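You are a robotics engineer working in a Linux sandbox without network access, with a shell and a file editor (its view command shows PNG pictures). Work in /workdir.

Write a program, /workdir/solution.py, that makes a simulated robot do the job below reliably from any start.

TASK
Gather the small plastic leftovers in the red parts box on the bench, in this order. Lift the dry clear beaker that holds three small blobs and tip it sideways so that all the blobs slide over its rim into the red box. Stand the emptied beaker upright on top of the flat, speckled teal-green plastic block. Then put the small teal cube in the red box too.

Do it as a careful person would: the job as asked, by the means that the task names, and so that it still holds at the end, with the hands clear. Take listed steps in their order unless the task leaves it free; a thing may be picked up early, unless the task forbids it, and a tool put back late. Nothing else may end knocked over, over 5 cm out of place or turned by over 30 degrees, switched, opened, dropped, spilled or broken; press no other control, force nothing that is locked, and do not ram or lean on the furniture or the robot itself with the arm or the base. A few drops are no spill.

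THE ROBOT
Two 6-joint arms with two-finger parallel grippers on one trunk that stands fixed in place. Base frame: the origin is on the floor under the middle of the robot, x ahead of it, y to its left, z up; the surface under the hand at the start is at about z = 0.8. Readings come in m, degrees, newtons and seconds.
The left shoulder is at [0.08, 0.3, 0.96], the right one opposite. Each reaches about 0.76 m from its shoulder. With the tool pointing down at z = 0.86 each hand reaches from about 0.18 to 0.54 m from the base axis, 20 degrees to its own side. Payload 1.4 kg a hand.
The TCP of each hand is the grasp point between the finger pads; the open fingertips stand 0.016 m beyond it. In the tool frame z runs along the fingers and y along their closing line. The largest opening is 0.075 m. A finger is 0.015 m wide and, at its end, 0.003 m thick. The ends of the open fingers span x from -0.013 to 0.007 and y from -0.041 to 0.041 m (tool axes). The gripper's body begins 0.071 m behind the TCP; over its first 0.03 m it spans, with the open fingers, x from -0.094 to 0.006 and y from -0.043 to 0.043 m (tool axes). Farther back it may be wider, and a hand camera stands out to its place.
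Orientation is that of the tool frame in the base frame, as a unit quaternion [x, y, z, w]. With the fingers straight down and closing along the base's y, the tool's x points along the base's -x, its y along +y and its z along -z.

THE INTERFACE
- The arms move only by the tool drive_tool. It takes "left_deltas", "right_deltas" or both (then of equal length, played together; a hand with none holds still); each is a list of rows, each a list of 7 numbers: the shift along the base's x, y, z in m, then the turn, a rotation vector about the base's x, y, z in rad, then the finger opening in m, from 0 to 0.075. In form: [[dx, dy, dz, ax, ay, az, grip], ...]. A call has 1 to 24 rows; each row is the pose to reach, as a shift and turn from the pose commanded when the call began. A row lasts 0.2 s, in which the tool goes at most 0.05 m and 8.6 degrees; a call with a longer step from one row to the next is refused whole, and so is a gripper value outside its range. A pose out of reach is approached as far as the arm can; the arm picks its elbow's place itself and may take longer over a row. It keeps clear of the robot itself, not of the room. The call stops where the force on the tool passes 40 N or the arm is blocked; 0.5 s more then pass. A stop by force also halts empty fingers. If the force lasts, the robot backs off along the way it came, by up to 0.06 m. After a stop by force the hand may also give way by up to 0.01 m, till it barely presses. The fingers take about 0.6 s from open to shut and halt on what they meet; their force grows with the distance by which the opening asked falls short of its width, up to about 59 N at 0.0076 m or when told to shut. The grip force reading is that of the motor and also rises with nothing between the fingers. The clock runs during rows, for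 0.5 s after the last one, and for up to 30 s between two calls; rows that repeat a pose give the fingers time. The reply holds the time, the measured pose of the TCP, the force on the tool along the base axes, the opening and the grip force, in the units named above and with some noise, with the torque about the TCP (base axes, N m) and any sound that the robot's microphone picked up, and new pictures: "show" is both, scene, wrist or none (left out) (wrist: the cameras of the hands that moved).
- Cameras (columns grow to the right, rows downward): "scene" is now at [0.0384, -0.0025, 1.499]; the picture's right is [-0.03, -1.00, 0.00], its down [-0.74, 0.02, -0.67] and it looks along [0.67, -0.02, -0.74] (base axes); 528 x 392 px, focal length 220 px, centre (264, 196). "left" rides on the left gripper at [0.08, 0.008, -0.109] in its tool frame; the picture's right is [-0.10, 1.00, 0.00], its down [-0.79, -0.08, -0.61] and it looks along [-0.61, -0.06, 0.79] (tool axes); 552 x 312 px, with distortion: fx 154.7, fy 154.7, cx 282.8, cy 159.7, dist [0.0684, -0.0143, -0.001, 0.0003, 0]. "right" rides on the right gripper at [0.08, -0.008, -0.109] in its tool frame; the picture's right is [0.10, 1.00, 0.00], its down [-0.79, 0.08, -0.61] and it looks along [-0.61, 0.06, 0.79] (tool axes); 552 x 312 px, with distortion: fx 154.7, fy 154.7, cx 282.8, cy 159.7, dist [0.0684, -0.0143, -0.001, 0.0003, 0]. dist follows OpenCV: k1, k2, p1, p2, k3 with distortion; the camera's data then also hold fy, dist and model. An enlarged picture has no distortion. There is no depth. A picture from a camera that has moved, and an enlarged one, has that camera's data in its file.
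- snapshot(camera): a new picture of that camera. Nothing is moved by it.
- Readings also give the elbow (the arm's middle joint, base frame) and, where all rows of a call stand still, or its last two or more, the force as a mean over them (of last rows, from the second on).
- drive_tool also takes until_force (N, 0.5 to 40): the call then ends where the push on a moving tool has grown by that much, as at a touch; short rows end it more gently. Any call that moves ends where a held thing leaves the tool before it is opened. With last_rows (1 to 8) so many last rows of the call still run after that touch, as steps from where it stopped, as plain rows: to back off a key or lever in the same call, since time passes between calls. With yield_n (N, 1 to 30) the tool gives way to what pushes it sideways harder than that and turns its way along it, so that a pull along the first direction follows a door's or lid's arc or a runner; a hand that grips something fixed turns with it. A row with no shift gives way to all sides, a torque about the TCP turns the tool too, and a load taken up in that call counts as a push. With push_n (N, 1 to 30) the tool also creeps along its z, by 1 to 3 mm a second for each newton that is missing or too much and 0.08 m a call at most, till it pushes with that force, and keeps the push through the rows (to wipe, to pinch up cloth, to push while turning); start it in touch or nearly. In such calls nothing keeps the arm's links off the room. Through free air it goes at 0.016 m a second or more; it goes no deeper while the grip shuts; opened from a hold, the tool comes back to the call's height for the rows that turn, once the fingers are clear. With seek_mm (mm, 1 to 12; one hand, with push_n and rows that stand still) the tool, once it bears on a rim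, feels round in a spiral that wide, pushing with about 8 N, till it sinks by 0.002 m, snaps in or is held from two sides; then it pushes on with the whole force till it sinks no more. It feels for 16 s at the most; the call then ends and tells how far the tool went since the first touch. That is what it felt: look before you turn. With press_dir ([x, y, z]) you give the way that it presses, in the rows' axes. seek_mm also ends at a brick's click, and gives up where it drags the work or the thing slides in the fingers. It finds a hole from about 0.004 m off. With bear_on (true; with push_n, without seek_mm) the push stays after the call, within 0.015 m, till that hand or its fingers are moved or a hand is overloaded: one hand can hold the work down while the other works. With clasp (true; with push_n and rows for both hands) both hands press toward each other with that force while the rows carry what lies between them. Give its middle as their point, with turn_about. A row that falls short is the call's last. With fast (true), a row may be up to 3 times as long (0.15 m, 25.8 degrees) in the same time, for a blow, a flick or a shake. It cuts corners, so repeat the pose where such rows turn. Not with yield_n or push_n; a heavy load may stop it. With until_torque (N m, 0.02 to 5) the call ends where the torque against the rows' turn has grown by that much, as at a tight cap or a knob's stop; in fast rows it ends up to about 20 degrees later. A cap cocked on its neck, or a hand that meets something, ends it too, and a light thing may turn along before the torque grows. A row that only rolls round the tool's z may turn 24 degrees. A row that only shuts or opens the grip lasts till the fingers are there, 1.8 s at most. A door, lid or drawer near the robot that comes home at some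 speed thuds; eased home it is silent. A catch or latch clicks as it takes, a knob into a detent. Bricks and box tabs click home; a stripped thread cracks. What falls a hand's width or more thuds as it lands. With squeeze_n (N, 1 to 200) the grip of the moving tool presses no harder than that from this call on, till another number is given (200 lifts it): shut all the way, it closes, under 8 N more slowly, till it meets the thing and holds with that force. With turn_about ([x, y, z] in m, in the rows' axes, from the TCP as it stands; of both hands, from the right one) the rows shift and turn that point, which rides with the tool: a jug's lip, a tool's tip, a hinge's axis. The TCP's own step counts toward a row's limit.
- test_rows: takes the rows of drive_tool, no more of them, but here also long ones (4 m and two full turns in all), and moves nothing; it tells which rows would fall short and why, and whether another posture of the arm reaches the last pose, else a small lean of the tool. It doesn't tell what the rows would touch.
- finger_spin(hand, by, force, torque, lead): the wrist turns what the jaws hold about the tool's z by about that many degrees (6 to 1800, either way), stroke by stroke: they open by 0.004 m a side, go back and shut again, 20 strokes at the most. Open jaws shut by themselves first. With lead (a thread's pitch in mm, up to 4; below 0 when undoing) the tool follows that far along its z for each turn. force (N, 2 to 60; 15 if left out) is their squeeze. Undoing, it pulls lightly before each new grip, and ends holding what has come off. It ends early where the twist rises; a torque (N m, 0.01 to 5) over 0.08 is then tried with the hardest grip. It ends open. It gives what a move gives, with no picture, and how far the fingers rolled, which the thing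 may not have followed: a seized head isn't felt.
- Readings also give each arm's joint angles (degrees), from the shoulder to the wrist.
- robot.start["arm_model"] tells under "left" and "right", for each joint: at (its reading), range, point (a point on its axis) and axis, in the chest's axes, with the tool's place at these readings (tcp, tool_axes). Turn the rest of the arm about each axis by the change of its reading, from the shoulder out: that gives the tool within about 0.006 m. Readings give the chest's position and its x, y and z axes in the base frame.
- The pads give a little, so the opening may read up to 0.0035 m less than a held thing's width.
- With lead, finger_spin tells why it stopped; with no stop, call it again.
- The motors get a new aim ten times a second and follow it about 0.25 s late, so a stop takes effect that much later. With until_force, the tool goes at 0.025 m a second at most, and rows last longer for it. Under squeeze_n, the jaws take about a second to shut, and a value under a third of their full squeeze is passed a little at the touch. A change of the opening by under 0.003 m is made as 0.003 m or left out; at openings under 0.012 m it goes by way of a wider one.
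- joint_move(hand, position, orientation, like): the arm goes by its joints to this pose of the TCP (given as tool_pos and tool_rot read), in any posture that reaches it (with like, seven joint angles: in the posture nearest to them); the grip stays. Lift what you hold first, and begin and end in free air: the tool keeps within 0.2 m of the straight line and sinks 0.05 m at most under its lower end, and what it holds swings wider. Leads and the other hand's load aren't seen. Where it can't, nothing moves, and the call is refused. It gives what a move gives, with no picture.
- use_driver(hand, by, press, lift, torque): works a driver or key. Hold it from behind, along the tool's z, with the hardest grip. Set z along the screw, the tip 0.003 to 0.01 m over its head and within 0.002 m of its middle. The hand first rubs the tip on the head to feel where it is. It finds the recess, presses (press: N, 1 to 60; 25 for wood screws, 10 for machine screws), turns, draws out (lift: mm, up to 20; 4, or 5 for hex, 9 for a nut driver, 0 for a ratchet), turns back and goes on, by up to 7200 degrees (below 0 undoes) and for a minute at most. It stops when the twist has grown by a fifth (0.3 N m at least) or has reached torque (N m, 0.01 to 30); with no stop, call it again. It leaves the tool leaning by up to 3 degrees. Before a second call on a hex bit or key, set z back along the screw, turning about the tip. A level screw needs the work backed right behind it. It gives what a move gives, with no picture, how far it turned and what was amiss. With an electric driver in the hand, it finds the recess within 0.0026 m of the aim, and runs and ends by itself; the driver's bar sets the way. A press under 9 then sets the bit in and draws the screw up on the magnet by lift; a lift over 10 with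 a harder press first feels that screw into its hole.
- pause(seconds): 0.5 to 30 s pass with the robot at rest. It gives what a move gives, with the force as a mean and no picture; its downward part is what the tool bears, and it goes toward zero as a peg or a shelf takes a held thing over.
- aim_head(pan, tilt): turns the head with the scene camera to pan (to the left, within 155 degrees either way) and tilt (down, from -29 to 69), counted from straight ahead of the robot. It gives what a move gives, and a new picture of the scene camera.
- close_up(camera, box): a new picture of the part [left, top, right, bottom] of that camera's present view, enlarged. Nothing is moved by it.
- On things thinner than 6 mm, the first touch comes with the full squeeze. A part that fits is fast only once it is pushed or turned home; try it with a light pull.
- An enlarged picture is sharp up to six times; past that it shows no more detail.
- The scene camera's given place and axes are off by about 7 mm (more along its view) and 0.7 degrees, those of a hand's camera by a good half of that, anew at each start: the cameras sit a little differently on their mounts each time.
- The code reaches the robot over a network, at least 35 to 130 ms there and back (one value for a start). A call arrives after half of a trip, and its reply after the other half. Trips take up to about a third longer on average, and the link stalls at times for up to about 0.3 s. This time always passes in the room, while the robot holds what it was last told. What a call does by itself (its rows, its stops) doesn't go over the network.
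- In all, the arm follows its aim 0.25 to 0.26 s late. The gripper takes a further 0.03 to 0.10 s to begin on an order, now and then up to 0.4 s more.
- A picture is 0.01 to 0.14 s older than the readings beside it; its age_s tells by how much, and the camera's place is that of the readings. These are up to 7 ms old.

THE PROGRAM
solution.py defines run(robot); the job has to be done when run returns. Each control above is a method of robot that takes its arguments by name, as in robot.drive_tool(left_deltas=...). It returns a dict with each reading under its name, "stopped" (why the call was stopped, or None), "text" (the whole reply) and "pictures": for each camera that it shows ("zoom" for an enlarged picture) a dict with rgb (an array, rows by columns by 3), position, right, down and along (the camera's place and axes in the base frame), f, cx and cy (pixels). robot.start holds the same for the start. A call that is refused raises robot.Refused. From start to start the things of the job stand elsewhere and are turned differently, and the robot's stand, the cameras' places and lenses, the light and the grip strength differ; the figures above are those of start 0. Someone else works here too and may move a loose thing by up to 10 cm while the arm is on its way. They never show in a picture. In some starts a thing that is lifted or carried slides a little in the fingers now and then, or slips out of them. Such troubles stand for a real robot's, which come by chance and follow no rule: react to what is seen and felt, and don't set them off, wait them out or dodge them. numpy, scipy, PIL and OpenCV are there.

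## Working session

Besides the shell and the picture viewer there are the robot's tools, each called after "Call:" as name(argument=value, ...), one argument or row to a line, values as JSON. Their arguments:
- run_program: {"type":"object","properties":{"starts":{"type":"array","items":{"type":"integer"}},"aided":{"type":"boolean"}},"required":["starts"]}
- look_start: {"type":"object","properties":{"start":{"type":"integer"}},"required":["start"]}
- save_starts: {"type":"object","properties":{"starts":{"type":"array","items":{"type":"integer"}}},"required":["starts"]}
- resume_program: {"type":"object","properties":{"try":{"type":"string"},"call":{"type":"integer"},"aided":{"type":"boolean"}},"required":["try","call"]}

Start 0 reads:
time_s: 0.0
left_tool_pos: [0.3946, 0.2997, 0.8892]
left_tool_rot: [0.005, 1.0, 0.004, -0.006]
left_wrist_force: [-0.4, -1.3, 0.0]
left_ft_torque: [0.0, 0.0, 0.01]
left_finger_gap: 0.075
left_grasp_force: 0.1
left_joint angles: [0.3, 26.6, 0.0, 92.6, 61.5, 90.4, -0.3]
left_elbow: [0.198, 0.2988, 1.1959]
right_tool_pos: [0.3975, -0.3002, 0.8854]
right_tool_rot: [-0.004, 1.0, -0.003, 0.002]
right_wrist_force: [-0.4, 0.6, 1.2]
right_ft_torque: [0.0, 0.04, -0.01]
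right_finger_gap: 0.075
right_grasp_force: 0.0
right_joint angles: [0.1, 26.6, 0.0, 93.3, 59.9, 90.3, -0.2]
right_elbow: [0.1979, -0.2999, 1.196]
chest position: [0.0, -0.0001, 0.9601]
chest axes: [[1.0, 0.0, 0.0], [0.0, 1.0, 0.0], [0.0, 0.0, 1.0]]
head pan, tilt: [-1.7, 47.8]
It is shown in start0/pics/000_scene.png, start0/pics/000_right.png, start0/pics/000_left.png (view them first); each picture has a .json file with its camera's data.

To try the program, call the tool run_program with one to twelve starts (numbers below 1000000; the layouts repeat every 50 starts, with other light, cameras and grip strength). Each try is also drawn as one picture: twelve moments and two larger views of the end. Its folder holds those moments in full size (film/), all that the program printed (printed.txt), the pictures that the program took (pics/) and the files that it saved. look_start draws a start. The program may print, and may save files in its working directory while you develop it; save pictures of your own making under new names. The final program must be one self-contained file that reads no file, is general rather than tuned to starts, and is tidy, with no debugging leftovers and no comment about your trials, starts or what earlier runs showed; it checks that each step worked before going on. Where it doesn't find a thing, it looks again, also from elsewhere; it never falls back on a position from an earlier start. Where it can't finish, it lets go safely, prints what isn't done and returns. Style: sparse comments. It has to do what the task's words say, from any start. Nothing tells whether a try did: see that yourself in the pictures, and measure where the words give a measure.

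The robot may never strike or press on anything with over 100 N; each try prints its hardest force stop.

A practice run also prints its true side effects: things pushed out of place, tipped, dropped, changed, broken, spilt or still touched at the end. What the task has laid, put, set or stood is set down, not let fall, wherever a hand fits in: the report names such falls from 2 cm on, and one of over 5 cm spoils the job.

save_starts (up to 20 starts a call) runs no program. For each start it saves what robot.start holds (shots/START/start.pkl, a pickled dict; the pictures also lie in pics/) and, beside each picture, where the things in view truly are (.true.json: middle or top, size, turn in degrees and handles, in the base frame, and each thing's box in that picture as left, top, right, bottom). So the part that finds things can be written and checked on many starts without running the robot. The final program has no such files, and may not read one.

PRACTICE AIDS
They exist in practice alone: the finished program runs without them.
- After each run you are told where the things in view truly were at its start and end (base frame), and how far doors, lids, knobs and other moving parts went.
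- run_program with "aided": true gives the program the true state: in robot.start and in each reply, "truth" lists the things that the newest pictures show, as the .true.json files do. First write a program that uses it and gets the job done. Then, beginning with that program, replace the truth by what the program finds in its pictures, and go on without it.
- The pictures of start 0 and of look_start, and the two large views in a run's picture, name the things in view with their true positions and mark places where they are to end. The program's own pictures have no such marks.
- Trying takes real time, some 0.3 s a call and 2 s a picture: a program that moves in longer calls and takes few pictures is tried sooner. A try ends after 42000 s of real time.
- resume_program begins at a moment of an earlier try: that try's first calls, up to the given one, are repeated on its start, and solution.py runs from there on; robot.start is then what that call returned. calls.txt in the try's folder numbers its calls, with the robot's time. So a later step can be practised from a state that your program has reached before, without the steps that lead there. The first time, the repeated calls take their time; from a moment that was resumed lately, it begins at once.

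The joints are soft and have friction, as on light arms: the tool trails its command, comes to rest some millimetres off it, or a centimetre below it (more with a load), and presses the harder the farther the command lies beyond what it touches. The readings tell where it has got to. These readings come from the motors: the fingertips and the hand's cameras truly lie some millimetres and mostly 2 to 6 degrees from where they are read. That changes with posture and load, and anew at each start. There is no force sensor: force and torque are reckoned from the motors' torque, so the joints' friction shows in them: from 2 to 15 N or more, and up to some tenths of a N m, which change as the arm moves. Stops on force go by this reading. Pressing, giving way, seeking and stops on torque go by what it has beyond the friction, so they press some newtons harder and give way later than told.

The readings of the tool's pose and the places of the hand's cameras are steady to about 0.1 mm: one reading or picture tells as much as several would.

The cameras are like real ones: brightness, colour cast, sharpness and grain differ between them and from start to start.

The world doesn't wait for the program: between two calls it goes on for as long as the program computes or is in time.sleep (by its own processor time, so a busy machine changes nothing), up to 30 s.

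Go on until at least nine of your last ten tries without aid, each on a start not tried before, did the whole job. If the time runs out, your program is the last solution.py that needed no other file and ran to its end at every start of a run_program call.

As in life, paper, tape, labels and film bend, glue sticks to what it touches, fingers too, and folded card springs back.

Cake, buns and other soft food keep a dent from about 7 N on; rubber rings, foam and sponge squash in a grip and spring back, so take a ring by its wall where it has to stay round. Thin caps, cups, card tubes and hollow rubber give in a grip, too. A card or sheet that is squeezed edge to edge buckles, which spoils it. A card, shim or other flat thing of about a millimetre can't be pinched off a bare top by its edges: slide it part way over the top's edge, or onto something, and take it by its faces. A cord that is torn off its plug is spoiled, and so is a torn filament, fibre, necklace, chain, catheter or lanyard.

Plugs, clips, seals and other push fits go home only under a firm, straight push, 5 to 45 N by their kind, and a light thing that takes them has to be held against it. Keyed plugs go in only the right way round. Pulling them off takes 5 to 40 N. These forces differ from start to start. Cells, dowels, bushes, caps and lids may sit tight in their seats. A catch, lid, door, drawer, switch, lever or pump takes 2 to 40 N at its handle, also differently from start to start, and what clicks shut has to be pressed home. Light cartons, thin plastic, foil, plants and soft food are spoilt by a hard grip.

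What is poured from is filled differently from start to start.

```bash
cd /workdir; ls -laR . | head -50; cat start0/pics/*.json; nproc; free -g; python3 -V; pip list 2>/dev/null | head -50
```

```text
.:
total 16
drwxr-xr-x  4 agent agent 4096 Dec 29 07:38 .
drwxr-xr-x 22 root  root  4096 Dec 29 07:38 ..
drwxr-xr-x  2 agent agent 4096 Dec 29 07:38 pics
drwxr-xr-x  3 agent agent 4096 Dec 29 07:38 start0

./pics:
total 8
drwxr-xr-x 2 agent agent 4096 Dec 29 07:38 .
drwxr-xr-x 4 agent agent 4096 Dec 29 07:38 ..

./start0:
total 12
drwxr-xr-x 3 agent agent 4096 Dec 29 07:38 .
drwxr-xr-x 4 agent agent 4096 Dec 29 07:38 ..
drwxr-xr-x 2 agent agent 4096 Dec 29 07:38 pics

./start0/pics:
total 772
drwxr-xr-x 2 agent agent   4096 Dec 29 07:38 .
drwxr-xr-x 3 agent agent   4096 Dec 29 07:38 ..
-rw-r--r-- 1 agent agent    275 Jan  1  1970 000_left.json
-rw-r--r-- 1 agent agent 204700 Jan  1  1970 000_left.png
-rw-r--r-- 1 agent agent    276 Jan  1  1970 000_right.json
-rw-r--r-- 1 agent agent 225038 Jan  1  1970 000_right.png
-rw-r--r-- 1 agent agent    197 Jan  1  1970 000_scene.json
-rw-r--r-- 1 agent agent 339688 Jan  1  1970 000_scene.png
{"position": [0.3148, 0.3074, 0.9997], "right": [0.1068, 0.9943, 0.005], "down": [0.7933, -0.0882, 0.6024], "along": [0.5994, -0.0603, -0.7982], "f": 154.7, "cx": 282.8, "cy": 159.7, "fy": 154.7, "dist": [0.0684, -0.0143, -0.001, 0.0003, 0], "model": "radial", "age_s": 0.04}{"position": [0.3166, -0.3078, 0.9944], "right": [-0.1046, 0.9945, -0.0057], "down": [0.784, 0.0859, 0.6149], "along": [0.612, 0.0599, -0.7886], "f": 154.7, "cx": 282.8, "cy": 159.7, "fy": 154.7, "dist": [0.0684, -0.0143, -0.001, 0.0003, 0], "model": "radial", "age_s": 0.017}{"position": [0.0384, -0.0025, 1.499], "right": [-0.03, -0.9996, 0.0], "down": [-0.7408, 0.0222, -0.6714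], "along": [0.6711, -0.0201, -0.7411], "f": 219.7, "cx": 264.0, "cy": 196.0, "age_s": 0.032}2
               total        used        free      shared  buff/cache   available
Mem:               3           0           3           0           0           3
Swap:              0           0           0
Python 3.13.15
```

View /workdir/start0/pics/000_scene.png

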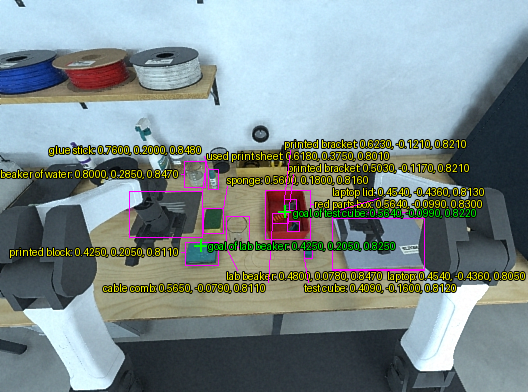

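View /workdir/start0/pics/000_right.png

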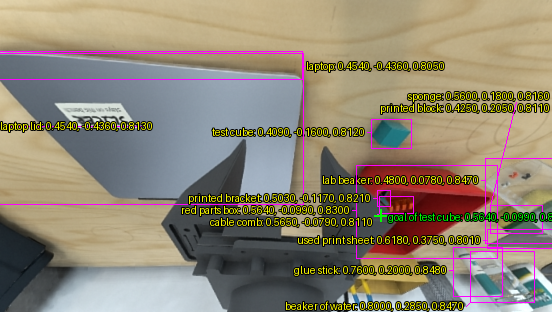

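View /workdir/start0/pics/000_left.png

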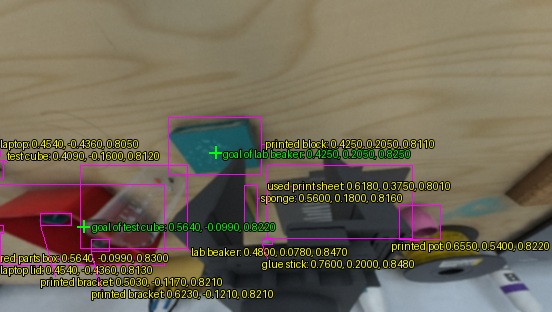

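Call:
save_starts(
  starts=[0,1,2,3,4,5,6,7,8,9,10,11,12,13,14,15,16,17,18,19],
)

```text
shots/0: start.pkl, pics/000_scene.true.json, pics/000_right.true.json, pics/000_left.true.json
shots/1: start.pkl, pics/000_scene.true.json, pics/000_right.true.json, pics/000_left.true.json
shots/2: start.pkl, pics/000_scene.true.json, pics/000_right.true.json, pics/000_left.true.json
shots/3: start.pkl, pics/000_scene.true.json, pics/000_right.true.json, pics/000_left.true.json
shots/4: start.pkl, pics/000_scene.true.json, pics/000_right.true.json, pics/000_left.true.json
shots/5: start.pkl, pics/000_scene.true.json, pics/000_right.true.json, pics/000_left.true.json
shots/6: start.pkl, pics/000_scene.true.json, pics/000_right.true.json, pics/000_left.true.json
shots/7: start.pkl, pics/000_scene.true.json, pics/000_right.true.json, pics/000_left.true.json
shots/8: start.pkl, pics/000_scene.true.json, pics/000_right.true.json, pics/000_left.true.json
shots/9: start.pkl, pics/000_scene.true.json, pics/000_right.true.json, pics/000_left.true.json
shots/10: start.pkl, pics/000_scene.true.json, pics/000_right.true.json, pics/000_left.true.json
shots/11: start.pkl, pics/000_scene.true.json, pics/000_right.true.json, pics/000_left.true.json
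shots/12: start.pkl, pics/000_scene.true.json, pics/000_right.true.json, pics/000_left.true.json
shots/13: start.pkl, pics/000_scene.true.json, pics/000_right.true.json, pics/000_left.true.json
shots/14: start.pkl, pics/000_scene.true.json, pics/000_right.true.json, pics/000_left.true.json
shots/15: start.pkl, pics/000_scene.true.json, pics/000_right.true.json, pics/000_left.true.json
shots/16: start.pkl, pics/000_scene.true.json, pics/000_right.true.json, pics/000_left.true.json
shots/17: start.pkl, pics/000_scene.true.json, pics/000_right.true.json, pics/000_left.true.json
shots/18: start.pkl, pics/000_scene.true.json, pics/000_right.true.json, pics/000_left.true.json
shots/19: start.pkl, pics/000_scene.true.json, pics/000_right.true.json, pics/000_left.true.json
```

```bash
cd /workdir; ls -R shots/0; cat shots/0/pics/000_scene.true.json; python3 -c "
import pickle
s=pickle.load(open('shots/0/start.pkl','rb'))
for k,v in s.items():
    if k=='pictures':
        for c,p in v.items(): print(c,{a:(b if a!='rgb' else b.shape) for a,b in p.items()})
    else: print(k,v)
"
```

```text
shots/0:
pics
start.pkl

shots/0/pics:
000_left.json
000_left.png
000_left.true.json
000_right.json
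000_right.png
000_right.true.json
000_scene.json
000_scene.png
000_scene.true.json
{"time_s": 0.0, "things": [{"name": "lab beaker", "centre": [0.48, 0.078, 0.847], "size": [0.075, 0.071, 0.095], "yaw": 28.0, "tilt": 0, "foot_top_z": [0.8, 0.895], "box": [226, 216, 249, 247]}, {"name": "red parts box", "centre": [0.564, -0.099, 0.83], "size": [0.15, 0.2, 0.06], "yaw": 88.0, "tilt": 0, "foot_top_z": [0.8, 0.86], "box": [265, 190, 310, 239]}, {"name": "printed block", "centre": [0.425, 0.205, 0.811], "size": [0.1, 0.07, 0.022], "yaw": -90.0, "tilt": 0, "foot_top_z": [0.8, 0.822], "box": [185, 242, 218, 265]}, {"name": "test cube", "centre": [0.409, -0.16, 0.812], "size": [0.025, 0.025, 0.025], "yaw": 172.0, "tilt": 0, "foot_top_z": [0.8, 0.825], "box": [304, 247, 312, 258]}, {"name": "laptop lid", "centre": [0.454, -0.436, 0.813], "handles": [[0.345, -0.436, 0.813]], "moves": "turns", "axis": [0.0, 1.0, 0.0], "pivot": [0.562, -0.436, 0.812], "now": -0.0, "shut_open": [0.0, 125.0], "box": [332, 212, 424, 269]}, {"name": "laptop", "centre": [0.454, -0.436, 0.805], "size": [0.31, 0.218, 0.01], "yaw": -90.0, "tilt": 0, "foot_top_z": [0.8, 0.81], "box": [332, 218, 424, 270]}, {"name": "sponge", "centre": [0.56, 0.18, 0.816], "corners": [[0.605, 0.15, 0.829], [0.605, 0.21, 0.803], [0.515, 0.21, 0.803], [0.515, 0.15, 0.803]], "top_z": 0.832, "box": [203, 208, 223, 233]}, {"name": "printed bracket", "centre": [0.503, -0.117, 0.821], "size": [0.044, 0.028, 0.036], "yaw": 138.0, "tilt": 0, "foot_top_z": [0.803, 0.839], "box": [287, 221, 299, 231]}, {"name": "used print sheet", "centre": [0.618, 0.375, 0.801], "size": [0.245, 0.234, 0.002], "yaw": -90.0, "tilt": 0, "foot_top_z": [0.8, 0.802], "box": [129, 191, 202, 237]}, {"name": "cable comb", "centre": [0.565, -0.079, 0.811], "size":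 [0.06, 0.018, 0.016], "yaw": 113.0, "tilt": 0, "foot_top_z": [0.803, 0.819], "box": [272, 213, 288, 223]}, {"name": "printed bracket", "centre": [0.623, -0.121, 0.821], "size": [0.044, 0.028, 0.036], "yaw": 88.0, "tilt": 0, "foot_top_z": [0.803, 0.839], "box": [284, 199, 296, 210]}, {"name": "printed pot", "centre": [0.655, 0.54, 0.822], "size": [0.054, 0.054, 0.045], "yaw": -90.0, "tilt": 0, "foot_top_z": [0.8, 0.845]}, {"name": "glue stick", "centre": [0.76, 0.2, 0.848], "size": [0.025, 0.024, 0.097], "yaw": -90.0, "tilt": 0, "foot_top_z": [0.8, 0.897], "box": [208, 169, 218, 189]}, {"name": "beaker of water", "centre": [0.8, 0.285, 0.847], "size": [0.075, 0.071, 0.095], "yaw": -90.0, "tilt": 0, "foot_top_z": [0.8, 0.895], "box": [184, 161, 205, 187]}]}stopped None
text time_s: 0.0
left_tool_pos: [0.3946, 0.2997, 0.8892]
left_tool_rot: [0.005, 1.0, 0.004, -0.006]
left_wrist_force: [-0.4, -1.3, 0.0]
left_ft_torque: [0.0, 0.0, 0.01]
left_finger_gap: 0.075
left_grasp_force: 0.1
left_joint angles: [0.3, 26.6, 0.0, 92.6, 61.5, 90.4, -0.3]
left_elbow: [0.198, 0.2988, 1.1959]
right_tool_pos: [0.3975, -0.3002, 0.8854]
right_tool_rot: [-0.004, 1.0, -0.003, 0.002]
right_wrist_force: [-0.4, 0.6, 1.2]
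right_ft_torque: [0.0, 0.04, -0.01]
right_finger_gap: 0.075
right_grasp_force: 0.0
right_joint angles: [0.1, 26.6, 0.0, 93.3, 59.9, 90.3, -0.2]
right_elbow: [0.1979, -0.2999, 1.196]
chest position: [0.0, -0.0001, 0.9601]
chest axes: [[1.0, 0.0, 0.0], [0.0, 1.0, 0.0], [0.0, 0.0, 1.0]]
head pan, tilt: [-1.7, 47.8]
time_s 0.0
left_tool_pos [0.3946, 0.2997, 0.8892]
left_tool_rot [0.005, 1.0, 0.004, -0.006]
left_wrist_force [-0.4, -1.3, 0.0]
left_ft_torque [0.0, 0.0, 0.01]
left_finger_gap 0.075
left_grasp_force 0.1
left_joint angles [0.3, 26.6, 0.0, 92.6, 61.5, 90.4, -0.3]
left_elbow [0.198, 0.2988, 1.1959]
right_tool_pos [0.3975, -0.3002, 0.8854]
right_tool_rot [-0.004, 1.0, -0.003, 0.002]
right_wrist_force [-0.4, 0.6, 1.2]
right_ft_torque [0.0, 0.04, -0.01]
right_finger_gap 0.075
right_grasp_force 0.0
right_joint angles [0.1, 26.6, 0.0, 93.3, 59.9, 90.3, -0.2]
right_elbow [0.1979, -0.2999, 1.196]
chest position [0.0, -0.0001, 0.9601]
chest axes [[1.0, 0.0, 0.0], [0.0, 1.0, 0.0], [0.0, 0.0, 1.0]]
head pan, tilt [-1.7, 47.8]
scene {'position': array([ 0.0384, -0.0025,  1.499 ]), 'right': array([-0.03  , -0.9996,  0.    ]), 'down': array([-0.7408,  0.0222, -0.6714]), 'along': array([ 0.6711, -0.0201, -0.7411]), 'f': 219.7, 'cx': 264.0, 'cy': 196.0, 'age_s': 0.032, 'rgb': (392, 528, 3)}
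right {'position': array([ 0.3166, -0.3078,  0.9944]), 'right': array([-0.1046,  0.9945, -0.0057]), 'down': array([0.784 , 0.0859, 0.6149]), 'along': array([ 0.612 ,  0.0599, -0.7886]), 'f': 154.7, 'cx': 282.8, 'cy': 159.7, 'fy': 154.7, 'dist': array([ 0.0684, -0.0143, -0.001 ,  0.0003,  0.    ]), 'model': 'radial', 'age_s': 0.017, 'rgb': (312, 552, 3)}
left {'position': array([0.3148, 0.3074, 0.9997]), 'right': array([0.1068, 0.9943, 0.005 ]), 'down': array([ 0.7933, -0.0882,  0.6024]), 'along': array([ 0.5994, -0.0603, -0.7982]), 'f': 154.7, 'cx': 282.8, 'cy': 159.7, 'fy': 154.7, 'dist': array([ 0.0684, -0.0143, -0.001 ,  0.0003,  0.    ]), 'model': 'radial', 'age_s': 0.04, 'rgb': (312, 552, 3)}
arm_model {'left': {'at': [0.28, 26.59, 0.0, 92.64, 61.47, 90.39, -0.28], 'range': [[-148.0, 173.0], [-88.0, 118.0], [0.0, 0.0], [2.0, 175.0], [-88.0, 88.0], [2.0, 178.0], [-118.0, 118.0]], 'point': [[0.06, 0.3, -0.0409], [0.08, 0.2999, 0.0], [0.08, 0.2999, 0.0], [0.1982, 0.2993, 0.2361], [0.4413, 0.2981, 0.1688], [0.4798, 0.298, 0.0943], [0.4399, 0.2984, 0.0595]], 'axis': [[0.0, 0.0, -1.0], [0.0048, 1.0, 0.0], [0.0, 0.0, 0.0], [0.0048, 1.0, 0.0], [0.0048, 1.0, 0.0], [0.9999, -0.0048, -0.0122], [0.0122, -0.0068, 0.9999]], 'slides': [False, False, False, False, False, False, False], 'tcp': [0.3943, 0.2997, -0.071], 'tool_axes': [[-0.9999, 0.0098, 0.0123], [0.0099, 0.9999, 0.0067], [-0.0122, 0.0068, -0.9999]]}, 'right': {'at': [0.15, 26.62, 0.0, 93.29, 59.9, 90.27, -0.25], 'range': [[-148.0, 173.0], [-88.0, 118.0], [0.0, 0.0], [2.0, 175.0], [-88.0, 88.0], [2.0, 178.0], [-118.0, 118.0]], 'point': [[0.06, -0.3, -0.0409], [0.08, -0.2999, 0.0], [0.08, -0.2999, 0.0], [0.1983, -0.2996, 0.236], [0.4406, -0.299, 0.1659], [0.4803, -0.2989, 0.092], [0.441, -0.2992, 0.0566]], 'axis': [[0.0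, 0.0, 1.0], [-0.0025, 1.0, 0.0], [0.0, 0.0, 0.0], [-0.0025, 1.0, 0.0], [-0.0025, 1.0, 0.0], [-1.0, -0.0025, -0.0034], [0.0034, -0.0046, -1.0]], 'slides': [False, False, False, False, False, False, False], 'tcp': [0.3974, -0.3001, -0.0746], 'tool_axes': [[-1.0, -0.0069, -0.0034], [-0.0069, 1.0, -0.0047], [0.0034, -0.0046, -1.0]]}}
```

Call:
save_starts(
  starts=[20,21,22,23,24,25,26,27,28,29,30,31,32,33,34,35,36,37,38,39],
)

```text
shots/20: start.pkl, pics/000_scene.true.json, pics/000_right.true.json, pics/000_left.true.json
shots/21: start.pkl, pics/000_scene.true.json, pics/000_right.true.json, pics/000_left.true.json
shots/22: start.pkl, pics/000_scene.true.json, pics/000_right.true.json, pics/000_left.true.json
shots/23: start.pkl, pics/000_scene.true.json, pics/000_right.true.json, pics/000_left.true.json
shots/24: start.pkl, pics/000_scene.true.json, pics/000_right.true.json, pics/000_left.true.json
shots/25: start.pkl, pics/000_scene.true.json, pics/000_right.true.json, pics/000_left.true.json
shots/26: start.pkl, pics/000_scene.true.json, pics/000_right.true.json, pics/000_left.true.json
shots/27: start.pkl, pics/000_scene.true.json, pics/000_right.true.json, pics/000_left.true.json
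shots/28: start.pkl, pics/000_scene.true.json, pics/000_right.true.json, pics/000_left.true.json
shots/29: start.pkl, pics/000_scene.true.json, pics/000_right.true.json, pics/000_left.true.json
shots/30: start.pkl, pics/000_scene.true.json, pics/000_right.true.json, pics/000_left.true.json
shots/31: start.pkl, pics/000_scene.true.json, pics/000_right.true.json, pics/000_left.true.json
shots/32: start.pkl, pics/000_scene.true.json, pics/000_right.true.json, pics/000_left.true.json
shots/33: start.pkl, pics/000_scene.true.json, pics/000_right.true.json, pics/000_left.true.json
shots/34: start.pkl, pics/000_scene.true.json, pics/000_right.true.json, pics/000_left.true.json
shots/35: start.pkl, pics/000_scene.true.json, pics/000_right.true.json, pics/000_left.true.json
shots/36: start.pkl, pics/000_scene.true.json, pics/000_right.true.json, pics/000_left.true.json
shots/37: start.pkl, pics/000_scene.true.json, pics/000_right.true.json, pics/000_left.true.json
shots/38: start.pkl, pics/000_scene.true.json, pics/000_right.true.json, pics/000_left.true.json
shots/39: start.pkl, pics/000_scene.true.json, pics/000_right.true.json, pics/000_left.true.json
```

```bash
cd /workdir; cat > tbl.py <<'E'
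import json,glob,pickle,sys
for s in range(0,60):
    try: t=json.load(open(f'shots/{s}/pics/000_scene.true.json'))['things']
    except: continue
    st=pickle.load(open(f'shots/{s}/start.pkl','rb'))
    d={x['name']:x for x in t}
    out=f'{s:2d} '
    for n in ['lab beaker','red parts box','printed block','test cube']:
        if n in d:
            x=d[n]; out+=f"{n[-5:]} {x['centre']} y{x['yaw']:.0f} {x['size']} | "
        else: out+=n+' MISSING | '
    print(out)
    print('     ',[ (x['name'],x['centre'][:2]) for x in t if x['name'] not in ['lab beaker','red parts box','printed block','test cube']], st['head pan, tilt'])
E
python3 tbl.py
```

```text
 0 eaker [0.48, 0.078, 0.847] y28 [0.075, 0.071, 0.095] | s box [0.564, -0.099, 0.83] y88 [0.15, 0.2, 0.06] | block [0.425, 0.205, 0.811] y-90 [0.1, 0.07, 0.022] |  cube [0.409, -0.16, 0.812] y172 [0.025, 0.025, 0.025] | 
      [('laptop lid', [0.454, -0.436]), ('laptop', [0.454, -0.436]), ('sponge', [0.56, 0.18]), ('printed bracket', [0.503, -0.117]), ('used print sheet', [0.618, 0.375]), ('cable comb', [0.565, -0.079]), ('printed bracket', [0.623, -0.121]), ('printed pot', [0.655, 0.54]), ('glue stick', [0.76, 0.2]), ('beaker of water', [0.8, 0.285])] [-1.7, 47.8]
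 1 eaker [0.497, -0.002, 0.847] y103 [0.075, 0.071, 0.095] | s box [0.607, -0.244, 0.83] y-71 [0.15, 0.2, 0.06] | block [0.476, 0.119, 0.811] y28 [0.1, 0.07, 0.022] |  cube [0.318, -0.063, 0.812] y94 [0.025, 0.025, 0.025] | 
      [('printed bracket', [0.544, -0.244]), ('cable comb', [0.613, -0.263]), ('laptop lid', [0.504, -0.536]), ('laptop', [0.504, -0.536]), ('printed bracket', [0.657, -0.206]), ('used print sheet', [0.668, 0.275]), ('sponge', [0.61, 0.08]), ('printed pot', [0.705, 0.44]), ('sanding block', [0.61, 0.615]), ('printed gear', [0.778, 0.435])] [-4.9, 60.3]
 2 eaker [0.598, 0.044, 0.847] y-53 [0.075, 0.071, 0.095] | s box [0.527, -0.136, 0.83] y172 [0.15, 0.2, 0.06] | block [0.413, 0.133, 0.811] y-18 [0.1, 0.07, 0.022] |  cube [0.327, -0.119, 0.812] y-131 [0.025, 0.025, 0.025] | 
      [('laptop lid', [0.504, -0.436]), ('laptop', [0.504, -0.436]), ('printed bracket', [0.539, -0.198]), ('cable comb', [0.507, -0.133]), ('sponge', [0.61, 0.18]), ('printed bracket', [0.555, -0.079]), ('used print sheet', [0.668, 0.375]), ('glue stick', [0.81, 0.2])] [0.3, 57.0]
 3 eaker [0.636, 0.125, 0.847] y-30 [0.075, 0.071, 0.095] | s box [0.524, -0.068, 0.83] y-166 [0.15, 0.2, 0.06] | block [0.444, 0.265, 0.811] y89 [0.1, 0.07, 0.022] |  cube [0.376, -0.002, 0.812] y-93 [0.025, 0.025, 0.025] | 
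      [('laptop lid', [0.504, -0.386]), ('laptop', [0.504, -0.386]), ('sponge', [0.61, 0.23]), ('printed bracket', [0.558, -0.121]), ('cable comb', [0.505, -0.073]), ('used print sheet', [0.668, 0.425]), ('printed bracket', [0.529, -0.005]), ('glue stick', [0.81, 0.25]), ('printed pot', [0.705, 0.59])] [-8.5, 53.7]
 4 eaker [0.44, 0.171, 0.847] y103 [0.075, 0.071, 0.095] | s box [0.548, -0.063, 0.83] y169 [0.15, 0.2, 0.06] | block [0.309, 0.103, 0.811] y-41 [0.1, 0.07, 0.022] |  cube [0.272, -0.062, 0.812] y18 [0.025, 0.025, 0.025] | 
      [('laptop lid', [0.454, -0.386]), ('laptop', [0.454, -0.386]), ('sponge', [0.56, 0.23]), ('printed bracket', [0.556, -0.126]), ('used print sheet', [0.618, 0.425]), ('cable comb', [0.528, -0.059]), ('printed bracket', [0.579, -0.008]), ('glue stick', [0.76, 0.25]), ('printed pot', [0.655, 0.59]), ('beaker of water', [0.8, 0.335]), ('printed gear', [0.728, 0.585])] [17.4, 55.8]
 5 eaker [0.578, 0.048, 0.847] y-33 [0.075, 0.071, 0.095] | s box [0.635, -0.149, 0.83] y116 [0.15, 0.2, 0.06] | block [0.423, 0.222, 0.811] y-113 [0.1, 0.07, 0.022] |  cube [0.398, -0.156, 0.812] y-63 [0.025, 0.025, 0.025] | 
      [('laptop lid', [0.504, -0.436]), ('laptop', [0.504, -0.436]), ('printed bracket', [0.59, -0.193]), ('sponge', [0.61, 0.18]), ('cable comb', [0.626, -0.131]), ('used print sheet', [0.668, 0.375]), ('printed bracket', [0.698, -0.141]), ('printed pot', [0.705, 0.54]), ('glue stick', [0.81, 0.2])] [-6.8, 50.4]
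 6 eaker [0.532, 0.127, 0.847] y136 [0.075, 0.071, 0.095] | s box [0.547, -0.072, 0.83] y89 [0.15, 0.2, 0.06] | block [0.369, 0.167, 0.811] y-128 [0.1, 0.07, 0.022] |  cube [0.323, 0.077, 0.812] y72 [0.025, 0.025, 0.025] | 
      [('laptop lid', [0.504, -0.386]), ('laptop', [0.504, -0.386]), ('printed bracket', [0.487, -0.091]), ('sponge', [0.61, 0.23]), ('printed bracket', [0.607, -0.093]), ('cable comb', [0.547, -0.052]), ('used print sheet', [0.668, 0.425]), ('glue stick', [0.81, 0.25]), ('printed pot', [0.705, 0.59])] [-11.6, 58.8]
 7 eaker [0.511, -0.024, 0.847] y-91 [0.075, 0.071, 0.095] | s box [0.546, -0.178, 0.83] y94 [0.15, 0.2, 0.06] | block [0.368, 0.026, 0.811] y-1 [0.1, 0.07, 0.022] |  cube [0.362, -0.166, 0.812] y-65 [0.025, 0.025, 0.025] | 
      [('printed bracket', [0.487, -0.202]), ('laptop lid', [0.454, -0.486]), ('laptop', [0.454, -0.486]), ('cable comb', [0.545, -0.158]), ('used print sheet', [0.618, 0.325]), ('printed bracket', [0.607, -0.194]), ('sponge', [0.56, 0.13]), ('printed pot', [0.655, 0.49]), ('glue stick', [0.76, 0.15]), ('sanding block', [0.56, 0.665]), ('beaker of water', [0.8, 0.235]), ('small pliers', [0.817, -0.141])] [6.3, 54.1]
 8 eaker [0.623, 0.111, 0.847] y14 [0.075, 0.071, 0.095] | s box [0.619, -0.048, 0.83] y91 [0.15, 0.2, 0.06] | block [0.427, 0.11, 0.811] y36 [0.1, 0.07, 0.022] |  cube [0.47, -0.119, 0.812] y-149 [0.025, 0.025, 0.025] | 
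      [('laptop lid', [0.554, -0.386]), ('laptop', [0.554, -0.386]), ('sponge', [0.66, 0.23]), ('printed bracket', [0.559, -0.069]), ('used print sheet', [0.718, 0.425]), ('cable comb', [0.619, -0.028]), ('printed bracket', [0.679, -0.067])] [-9.8, 48.9]
 9 eaker [0.675, 0.006, 0.847] y134 [0.075, 0.071, 0.095] | s box [0.672, -0.202, 0.83] y-7 [0.15, 0.2, 0.06] | block [0.428, 0.178, 0.811] y115 [0.1, 0.07, 0.022] |  cube [0.434, -0.076, 0.812] y42 [0.025, 0.025, 0.025] | 
      [('laptop lid', [0.504, -0.486]), ('laptop', [0.504, -0.486]), ('printed bracket', [0.645, -0.259]), ('sponge', [0.61, 0.13]), ('used print sheet', [0.668, 0.325]), ('printed bracket', [0.659, -0.14]), ('cable comb', [0.692, -0.204]), ('sanding block', [0.61, 0.665]), ('printed gear', [0.778, 0.485]), ('glue stick', [0.81, 0.15])] [-14.8, 44.6]
10 eaker [0.703, 0.119, 0.847] y-152 [0.075, 0.071, 0.095] | s box [0.673, -0.088, 0.83] y-47 [0.15, 0.2, 0.06] | block [0.447, 0.085, 0.811] y-33 [0.1, 0.07, 0.022] |  cube [0.345, 0.028, 0.812] y-69 [0.025, 0.025, 0.025] | 
      [('laptop lid', [0.554, -0.386]), ('laptop', [0.554, -0.386]), ('sponge', [0.66, 0.23]), ('printed bracket', [0.615, -0.114]), ('used print sheet', [0.718, 0.425]), ('cable comb', [0.687, -0.103]), ('printed bracket', [0.703, -0.032])] [10.2, 52.4]
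11 eaker [0.591, 0.076, 0.847] y-63 [0.075, 0.071, 0.095] | s box [0.687, -0.066, 0.83] y92 [0.15, 0.2, 0.06] | block [0.379, 0.096, 0.811] y-42 [0.1, 0.07, 0.022] |  cube [0.523, -0.068, 0.812] y-167 [0.025, 0.025, 0.025] | 
      [('laptop lid', [0.554, -0.386]), ('laptop', [0.554, -0.386]), ('sponge', [0.66, 0.23]), ('printed bracket', [0.628, -0.088]), ('used print sheet', [0.718, 0.425]), ('cable comb', [0.686, -0.046]), ('printed bracket', [0.748, -0.084])] [12.2, 48.7]
12 eaker [0.533, 0.044, 0.847] y120 [0.075, 0.071, 0.095] | s box [0.634, -0.141, 0.83] y-68 [0.15, 0.2, 0.06] | block [0.289, 0.142, 0.811] y102 [0.1, 0.07, 0.022] |  cube [0.319, -0.182, 0.812] y-139 [0.025, 0.025, 0.025] | 
      [('laptop lid', [0.454, -0.436]), ('laptop', [0.454, -0.436]), ('sponge', [0.56, 0.18]), ('printed bracket', [0.571, -0.145]), ('used print sheet', [0.618, 0.375]), ('cable comb', [0.642, -0.16]), ('printed bracket', [0.682, -0.1]), ('printed pot', [0.655, 0.54]), ('glue stick', [0.76, 0.2]), ('beaker of water', [0.8, 0.285]), ('printed gear', [0.728, 0.535])] [-4.2, 62.3]
13 eaker [0.582, 0.109, 0.847] y-142 [0.075, 0.071, 0.095] | s box [0.5, -0.068, 0.83] y-92 [0.15, 0.2, 0.06] | block [0.397, 0.24, 0.811] y32 [0.1, 0.07, 0.022] |  cube [0.363, 0.019, 0.812] y-137 [0.025, 0.025, 0.025] | 
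      [('laptop lid', [0.454, -0.386]), ('laptop', [0.454, -0.386]), ('sponge', [0.56, 0.23]), ('cable comb', [0.499, -0.088]), ('used print sheet', [0.618, 0.425]), ('printed bracket', [0.441, -0.046]), ('printed bracket', [0.561, -0.05]), ('glue stick', [0.76, 0.25]), ('printed pot', [0.655, 0.59]), ('beaker of water', [0.8, 0.335]), ('printed gear', [0.728, 0.585])] [16.9, 55.6]
14 eaker [0.464, -0.016, 0.847] y-11 [0.075, 0.071, 0.095] | s box [0.475, -0.178, 0.83] y81 [0.15, 0.2, 0.06] | block [0.436, 0.206, 0.811] y88 [0.1, 0.07, 0.022] |  cube [0.373, 0.022, 0.812] y-170 [0.025, 0.025, 0.025] | 
      [('printed bracket', [0.413, -0.188]), ('laptop lid', [0.454, -0.436]), ('laptop', [0.454, -0.436]), ('printed bracket', [0.531, -0.207]), ('cable comb', [0.478, -0.158]), ('sponge', [0.56, 0.18]), ('used print sheet', [0.618, 0.375]), ('printed pot', [0.655, 0.54]), ('glue stick', [0.76, 0.2]), ('beaker of water', [0.8, 0.285]), ('printed gear', [0.728, 0.535]), ('sanding block', [0.56, 0.715])] [6.8, 60.3]
15 eaker [0.654, 0.04, 0.847] y-18 [0.075, 0.071, 0.095] | s box [0.578, -0.185, 0.83] y17 [0.15, 0.2, 0.06] | block [0.385, 0.069, 0.811] y-64 [0.1, 0.07, 0.022] |  cube [0.353, -0.147, 0.812] y-61 [0.025, 0.025, 0.025] | 
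      [('printed bracket', [0.576, -0.248]), ('printed bracket', [0.542, -0.133]), ('cable comb', [0.597, -0.179]), ('laptop lid', [0.554, -0.486]), ('laptop', [0.554, -0.486]), ('sponge', [0.66, 0.13]), ('used print sheet', [0.718, 0.325]), ('printed pot', [0.755, 0.49])] [-13.4, 60.2]
16 eaker [0.692, 0.016, 0.847] y-169 [0.075, 0.071, 0.095] | s box [0.511, -0.173, 0.83] y-79 [0.15, 0.2, 0.06] | block [0.431, 0.22, 0.811] y16 [0.1, 0.07, 0.022] |  cube [0.377, 0.02, 0.812] y-153 [0.025, 0.025, 0.025] | 
      [('printed bracket', [0.448, -0.165]), ('cable comb', [0.515, -0.193]), ('laptop lid', [0.504, -0.436]), ('laptop', [0.504, -0.436]), ('printed bracket', [0.566, -0.142]), ('sponge', [0.61, 0.18]), ('used print sheet', [0.668, 0.375]), ('printed pot', [0.705, 0.54]), ('glue stick', [0.81, 0.2])] [12.9, 56.9]
17 eaker [0.489, 0.065, 0.847] y-144 [0.075, 0.071, 0.095] | s box [0.584, -0.103, 0.83] y180 [0.15, 0.2, 0.06] | block [0.322, 0.115, 0.811] y-10 [0.1, 0.07, 0.022] |  cube [0.29, -0.041, 0.812] y-102 [0.025, 0.025, 0.025] | 
      [('laptop lid', [0.454, -0.436]), ('laptop', [0.454, -0.436]), ('sponge', [0.56, 0.18]), ('used print sheet', [0.618, 0.375]), ('printed bracket', [0.604, -0.163]), ('cable comb', [0.564, -0.103]), ('printed bracket', [0.604, -0.043]), ('printed pot', [0.655, 0.54]), ('glue stick', [0.76, 0.2]), ('beaker of water', [0.8, 0.285]), ('printed gear', [0.728, 0.535]), ('sanding block', [0.56, 0.715])] [2.6, 63.4]
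18 eaker [0.653, -0.02, 0.847] y5 [0.075, 0.071, 0.095] | s box [0.643, -0.21, 0.83] y-179 [0.15, 0.2, 0.06] | block [0.489, 0.156, 0.811] y-100 [0.1, 0.07, 0.022] |  cube [0.341, -0.174, 0.812] y35 [0.025, 0.025, 0.025] | 
      [('laptop lid', [0.504, -0.486]), ('laptop', [0.504, -0.486]), ('cable comb', [0.623, -0.21]), ('sponge', [0.61, 0.13]), ('printed bracket', [0.664, -0.27]), ('used print sheet', [0.668, 0.325]), ('printed bracket', [0.662, -0.15]), ('printed pot', [0.705, 0.49]), ('sanding block', [0.61, 0.665]), ('printed gear', [0.778, 0.485]), ('glue stick', [0.81, 0.15])] [5.1, 51.8]
19 eaker [0.581, -0.019, 0.847] y-162 [0.075, 0.071, 0.095] | s box [0.606, -0.19, 0.83] y99 [0.15, 0.2, 0.06] | block [0.458, 0.162, 0.811] y102 [0.1, 0.07, 0.022] |  cube [0.455, -0.197, 0.812] y-86 [0.025, 0.025, 0.025] | 
      [('printed bracket', [0.55, -0.219]), ('laptop lid', [0.554, -0.486]), ('laptop', [0.554, -0.486]), ('cable comb', [0.603, -0.17]), ('printed bracket', [0.668, -0.201]), ('sponge', [0.66, 0.13]), ('used print sheet', [0.718, 0.325]), ('printed pot', [0.755, 0.49])] [-0.9, 54.5]
20 eaker [0.556, 0.109, 0.847] y28 [0.075, 0.071, 0.095] | s box [0.595, -0.077, 0.83] y-88 [0.15, 0.2, 0.06] | block [0.425, 0.118, 0.811] y-178 [0.1, 0.07, 0.022] |  cube [0.465, -0.064, 0.812] y-14 [0.025, 0.025, 0.025] | 
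      [('laptop lid', [0.604, -0.336]), ('laptop', [0.604, -0.336]), ('printed bracket', [0.534, -0.059]), ('cable comb', [0.596, -0.097]), ('sponge', [0.71, 0.28]), ('printed bracket', [0.654, -0.055]), ('used print sheet', [0.768, 0.475])] [2.5, 53.5]
21 eaker [0.649, 0.078, 0.847] y-137 [0.075, 0.071, 0.095] | s box [0.541, -0.132, 0.83] y172 [0.15, 0.2, 0.06] | block [0.441, 0.061, 0.811] y-77 [0.1, 0.07, 0.022] |  cube [0.362, -0.154, 0.812] y76 [0.025, 0.025, 0.025] | 
      [('laptop lid', [0.504, -0.436]), ('laptop', [0.504, -0.436]), ('printed bracket', [0.552, -0.194]), ('cable comb', [0.521, -0.129]), ('sponge', [0.61, 0.18]), ('used print sheet', [0.668, 0.375]), ('printed bracket', [0.569, -0.075]), ('printed pot', [0.705, 0.54]), ('glue stick', [0.81, 0.2])] [9.0, 48.1]
22 eaker [0.476, 0.061, 0.847] y-150 [0.075, 0.071, 0.095] | s box [0.675, -0.149, 0.83] y-8 [0.15, 0.2, 0.06] | block [0.416, 0.176, 0.811] y-166 [0.1, 0.07, 0.022] |  cube [0.469, -0.021, 0.812] y-9 [0.025, 0.025, 0.025] | 
      [('laptop lid', [0.504, -0.436]), ('laptop', [0.504, -0.436]), ('sponge', [0.61, 0.18]), ('printed bracket', [0.647, -0.206]), ('used print sheet', [0.668, 0.375]), ('printed bracket', [0.663, -0.087]), ('cable comb', [0.695, -0.152]), ('printed pot', [0.705, 0.54]), ('glue stick', [0.81, 0.2])] [-6.4, 44.1]
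23 eaker [0.535, -0.076, 0.847] y21 [0.075, 0.071, 0.095] | s box [0.461, -0.239, 0.83] y87 [0.15, 0.2, 0.06] | block [0.399, 0.041, 0.811] y-107 [0.1, 0.07, 0.022] |  cube [0.293, -0.056, 0.812] y174 [0.025, 0.025, 0.025] | 
      [('printed bracket', [0.4, -0.256]), ('cable comb', [0.462, -0.219]), ('printed bracket', [0.52, -0.262]), ('laptop lid', [0.454, -0.486]), ('laptop', [0.454, -0.486]), ('used print sheet', [0.618, 0.325]), ('sponge', [0.56, 0.13]), ('printed pot', [0.655, 0.49]), ('printed gear', [0.728, 0.485]), ('glue stick', [0.76, 0.15]), ('sanding block', [0.56, 0.665]), ('beaker of water', [0.8, 0.235])] [-18.6, 56.3]
24 eaker [0.656, 0.003, 0.847] y176 [0.075, 0.071, 0.095] | s box [0.543, -0.16, 0.83] y-84 [0.15, 0.2, 0.06] | block [0.416, 0.247, 0.811] y28 [0.1, 0.07, 0.022] |  cube [0.326, 0.025, 0.812] y-100 [0.025, 0.025, 0.025] | 
      [('laptop lid', [0.504, -0.436]), ('laptop', [0.504, -0.436]), ('printed bracket', [0.481, -0.146]), ('cable comb', [0.545, -0.18]), ('sponge', [0.61, 0.18]), ('printed bracket', [0.601, -0.134]), ('used print sheet', [0.668, 0.375]), ('printed pot', [0.705, 0.54]), ('glue stick', [0.81, 0.2])] [2.7, 57.2]
25 eaker [0.634, 0.062, 0.847] y68 [0.075, 0.071, 0.095] | s box [0.646, -0.155, 0.83] y1 [0.15, 0.2, 0.06] | block [0.357, 0.23, 0.811] y108 [0.1, 0.07, 0.022] |  cube [0.511, -0.133, 0.812] y-89 [0.025, 0.025, 0.025] | 
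      [('laptop lid', [0.504, -0.436]), ('laptop', [0.504, -0.436]), ('printed bracket', [0.627, -0.215]), ('sponge', [0.61, 0.18]), ('used print sheet', [0.668, 0.375]), ('printed bracket', [0.625, -0.095]), ('cable comb', [0.666, -0.155]), ('printed pot', [0.705, 0.54]), ('glue stick', [0.81, 0.2])] [-4.9, 53.2]
26 eaker [0.574, 0.064, 0.847] y124 [0.075, 0.071, 0.095] | s box [0.596, -0.111, 0.83] y-94 [0.15, 0.2, 0.06] | block [0.362, 0.046, 0.811] y-62 [0.1, 0.07, 0.022] |  cube [0.384, -0.095, 0.812] y145 [0.025, 0.025, 0.025] | 
      [('laptop lid', [0.454, -0.436]), ('laptop', [0.454, -0.436]), ('sponge', [0.56, 0.18]), ('used print sheet', [0.618, 0.375]), ('cable comb', [0.595, -0.131]), ('printed bracket', [0.538, -0.087]), ('printed bracket', [0.657, -0.095]), ('printed pot', [0.655, 0.54]), ('glue stick', [0.76, 0.2]), ('beaker of water', [0.8, 0.285]), ('printed gear', [0.728, 0.535])] [17.4, 60.7]
27 eaker [0.574, 0.059, 0.847] y-50 [0.075, 0.071, 0.095] | s box [0.462, -0.119, 0.83] y89 [0.15, 0.2, 0.06] | block [0.326, 0.188, 0.811] y-64 [0.1, 0.07, 0.022] |  cube [0.328, 0.017, 0.812] y-128 [0.025, 0.025, 0.025] | 
      [('laptop lid', [0.454, -0.436]), ('laptop', [0.454, -0.436]), ('printed bracket', [0.402, -0.138]), ('printed bracket', [0.522, -0.14]), ('sponge', [0.56, 0.18]), ('cable comb', [0.462, -0.099]), ('used print sheet', [0.618, 0.375]), ('printed pot', [0.655, 0.54]), ('glue stick', [0.76, 0.2]), ('beaker of water', [0.8, 0.285]), ('printed gear', [0.728, 0.535])] [18.6, 59.3]
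28 eaker [0.71, 0.012, 0.847] y-115 [0.075, 0.071, 0.095] | s box [0.671, -0.186, 0.83] y-13 [0.15, 0.2, 0.06] | block [0.476, 0.074, 0.811] y117 [0.1, 0.07, 0.022] |  cube [0.439, -0.139, 0.812] y112 [0.025, 0.025, 0.025] | 
      [('printed bracket', [0.638, -0.24]), ('laptop lid', [0.554, -0.486]), ('laptop', [0.554, -0.486]), ('printed bracket', [0.665, -0.123]), ('cable comb', [0.69, -0.191]), ('sponge', [0.66, 0.13]), ('used print sheet', [0.718, 0.325]), ('printed pot', [0.755, 0.49])] [4.7, 55.6]
29 eaker [0.595, 0.061, 0.847] y-92 [0.075, 0.071, 0.095] | s box [0.585, -0.135, 0.83] y162 [0.15, 0.2, 0.06] | block [0.472, 0.146, 0.811] y-102 [0.1, 0.07, 0.022] |  cube [0.439, -0.193, 0.812] y148 [0.025, 0.025, 0.025] | 
      [('laptop lid', [0.504, -0.436]), ('laptop', [0.504, -0.436]), ('printed bracket', [0.585, -0.198]), ('cable comb', [0.566, -0.129]), ('sponge', [0.61, 0.18]), ('used print sheet', [0.668, 0.375]), ('printed bracket', [0.623, -0.084]), ('printed pot', [0.705, 0.54]), ('glue stick', [0.81, 0.2])] [5.5, 59.0]
30 eaker [0.445, -0.014, 0.847] y-130 [0.075, 0.071, 0.095] | s box [0.666, -0.156, 0.83] y39 [0.15, 0.2, 0.06] | block [0.425, 0.114, 0.811] y-120 [0.1, 0.07, 0.022] |  cube [0.393, -0.148, 0.812] y-27 [0.025, 0.025, 0.025] | 
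      [('laptop lid', [0.504, -0.486]), ('laptop', [0.504, -0.486]), ('sponge', [0.61, 0.13]), ('printed bracket', [0.613, -0.122]), ('used print sheet', [0.668, 0.325]), ('printed bracket', [0.688, -0.215]), ('cable comb', [0.681, -0.143]), ('printed pot', [0.705, 0.49]), ('sanding block', [0.61, 0.665]), ('printed gear', [0.778, 0.485]), ('glue stick', [0.81, 0.15])] [-2.4, 51.3]
31 eaker [0.541, -0.021, 0.847] y-96 [0.075, 0.071, 0.095] | s box [0.71, -0.077, 0.83] y176 [0.15, 0.2, 0.06] | block [0.48, 0.29, 0.811] y-145 [0.1, 0.07, 0.022] |  cube [0.366, 0.05, 0.812] y76 [0.025, 0.025, 0.025] | 
      [('laptop lid', [0.554, -0.386]), ('laptop', [0.554, -0.386]), ('sponge', [0.66, 0.23]), ('used print sheet', [0.718, 0.425]), ('cable comb', [0.69, -0.076]), ('printed bracket', [0.726, -0.138]), ('printed bracket', [0.734, -0.018])] [20.5, 49.6]
32 eaker [0.637, 0.048, 0.847] y73 [0.075, 0.071, 0.095] | s box [0.741, -0.144, 0.83] y59 [0.15, 0.2, 0.06] | block [0.365, 0.016, 0.811] y88 [0.1, 0.07, 0.022] |  cube [0.545, -0.145, 0.812] y148 [0.025, 0.025, 0.025] | 
      [('laptop lid', [0.554, -0.436]), ('laptop', [0.554, -0.436]), ('sponge', [0.66, 0.18]), ('printed bracket', [0.679, -0.131]), ('used print sheet', [0.718, 0.375]), ('cable comb', [0.751, -0.127]), ('printed bracket', [0.782, -0.192]), ('printed pot', [0.755, 0.54])] [-13.7, 50.1]
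33 eaker [0.678, 0.083, 0.847] y-136 [0.075, 0.071, 0.095] | s box [0.705, -0.118, 0.83] y-84 [0.15, 0.2, 0.06] | block [0.515, 0.242, 0.811] y124 [0.1, 0.07, 0.022] |  cube [0.424, 0.013, 0.812] y-20 [0.025, 0.025, 0.025] | 
      [('laptop lid', [0.554, -0.386]), ('laptop', [0.554, -0.386]), ('sponge', [0.66, 0.23]), ('used print sheet', [0.718, 0.425]), ('cable comb', [0.707, -0.138]), ('printed bracket', [0.762, -0.091])] [18.8, 41.6]
34 eaker [0.643, -0.09, 0.847] y26 [0.075, 0.071, 0.095] | s box [0.606, -0.242, 0.83] y-92 [0.15, 0.2, 0.06] | block [0.445, 0.121, 0.811] y-25 [0.1, 0.07, 0.022] |  cube [0.322, -0.085, 0.812] y-157 [0.025, 0.025, 0.025] | 
      [('printed bracket', [0.547, -0.22]), ('cable comb', [0.605, -0.262]), ('laptop lid', [0.504, -0.536]), ('laptop', [0.504, -0.536]), ('printed bracket', [0.667, -0.224]), ('used print sheet', [0.668, 0.275]), ('sponge', [0.61, 0.08]), ('printed pot', [0.705, 0.44]), ('sanding block', [0.61, 0.615]), ('printed gear', [0.778, 0.435])] [-10.5, 52.0]
35 eaker [0.624, -0.036, 0.847] y159 [0.075, 0.071, 0.095] | s box [0.524, -0.194, 0.83] y-88 [0.15, 0.2, 0.06] | block [0.324, 0.061, 0.811] y30 [0.1, 0.07, 0.022] |  cube [0.306, -0.045, 0.812] y-71 [0.025, 0.025, 0.025] | 
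      [('printed bracket', [0.463, -0.176]), ('cable comb', [0.525, -0.214]), ('laptop lid', [0.504, -0.486]), ('laptop', [0.504, -0.486]), ('printed bracket', [0.583, -0.172]), ('sponge', [0.61, 0.13]), ('used print sheet', [0.668, 0.325]), ('printed pot', [0.705, 0.49]), ('sanding block', [0.61, 0.665]), ('printed gear', [0.778, 0.485]), ('glue stick', [0.81, 0.15])] [-13.8, 55.8]
36 eaker [0.612, 0.036, 0.847] y-153 [0.075, 0.071, 0.095] | s box [0.752, -0.154, 0.83] y-73 [0.15, 0.2, 0.06] | block [0.439, 0.052, 0.811] y108 [0.1, 0.07, 0.022] |  cube [0.429, -0.082, 0.812] y-22 [0.025, 0.025, 0.025] | 
      [('laptop lid', [0.554, -0.436]), ('laptop', [0.554, -0.436]), ('sponge', [0.66, 0.18]), ('used print sheet', [0.718, 0.375]), ('cable comb', [0.758, -0.173]), ('printed pot', [0.755, 0.54]), ('printed bracket', [0.804, -0.117])] [8.0, 57.6]
37 eaker [0.636, 0.109, 0.847] y47 [0.075, 0.071, 0.095] | s box [0.649, -0.094, 0.83] y11 [0.15, 0.2, 0.06] | block [0.497, 0.217, 0.811] y-70 [0.1, 0.07, 0.022] |  cube [0.409, 0.033, 0.812] y154 [0.025, 0.025, 0.025] | 
      [('laptop lid', [0.554, -0.386]), ('laptop', [0.554, -0.386]), ('sponge', [0.66, 0.23]), ('printed bracket', [0.64, -0.157]), ('printed bracket', [0.618, -0.039]), ('cable comb', [0.669, -0.09]), ('used print sheet', [0.718, 0.425])] [-4.1, 46.8]
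38 eaker [0.551, 0.133, 0.847] y-145 [0.075, 0.071, 0.095] | s box [0.541, -0.109, 0.83] y85 [0.15, 0.2, 0.06] | block [0.429, 0.089, 0.811] y93 [0.1, 0.07, 0.022] |  cube [0.312, 0.023, 0.812] y-94 [0.025, 0.025, 0.025] | 
      [('laptop lid', [0.504, -0.386]), ('laptop', [0.504, -0.386]), ('printed bracket', [0.479, -0.123]), ('sponge', [0.61, 0.23]), ('printed bracket', [0.599, -0.134]), ('cable comb', [0.543, -0.089]), ('used print sheet', [0.668, 0.425]), ('glue stick', [0.81, 0.25]), ('printed pot', [0.705, 0.59])] [9.4, 57.9]
39 eaker [0.616, 0.082, 0.847] y158 [0.075, 0.071, 0.095] | s box [0.57, -0.08, 0.83] y-90 [0.15, 0.2, 0.06] | block [0.382, 0.263, 0.811] y-97 [0.1, 0.07, 0.022] |  cube [0.431, 0.016, 0.812] y-164 [0.025, 0.025, 0.025] | 
      [('laptop lid', [0.504, -0.386]), ('laptop', [0.504, -0.386]), ('sponge', [0.61, 0.23]), ('cable comb', [0.57, -0.1]), ('printed bracket', [0.51, -0.06]), ('used print sheet', [0.668, 0.425]), ('printed bracket', [0.63, -0.06]), ('glue stick', [0.81, 0.25]), ('printed pot', [0.705, 0.59])] [5.3, 57.1]
```

```bash
cd /workdir; cat > mont.py <<'E'
import sys,cv2,numpy as np
def mont(files,out,cols=3,scale=1.0,labels=None):
    ims=[cv2.imread(f) if isinstance(f,str) else f for f in files]
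    ims=[cv2.resize(i,None,fx=scale,fy=scale,interpolation=cv2.INTER_CUBIC if scale>1 else cv2.INTER_AREA) for i in ims]
    h=max(i.shape[0] for i in ims); w=max(i.shape[1] for i in ims)
    rows=(len(ims)+cols-1)//cols
    M=np.zeros((rows*h,cols*w,3),np.uint8)
    for k,i in enumerate(ims):
        r,c=divmod(k,cols); M[r*h:r*h+i.shape[0],c*w:c*w+i.shape[1]]=i
        if labels: cv2.putText(M,str(labels[k]),(c*w+4,r*h+16),cv2.FONT_HERSHEY_SIMPLEX,0.55,(0,255,255),1,cv2.LINE_AA)
    cv2.imwrite(out,M)
if __name__=='__main__':
    out=sys.argv[1]; cols=int(sys.argv[2]); sc=float(sys.argv[3]); f=sys.argv[4:]
    mont(f,out,cols,sc,[x.split('/')[-1][:-4] for x in f])
E
mkdir -p v; python3 -c "
from mont import *
mont([f'shots/{s}/pics/000_scene.png' for s in range(9)],'v/a.png',3,1.0,list(range(9)))
"
```

```text
(no output)
```

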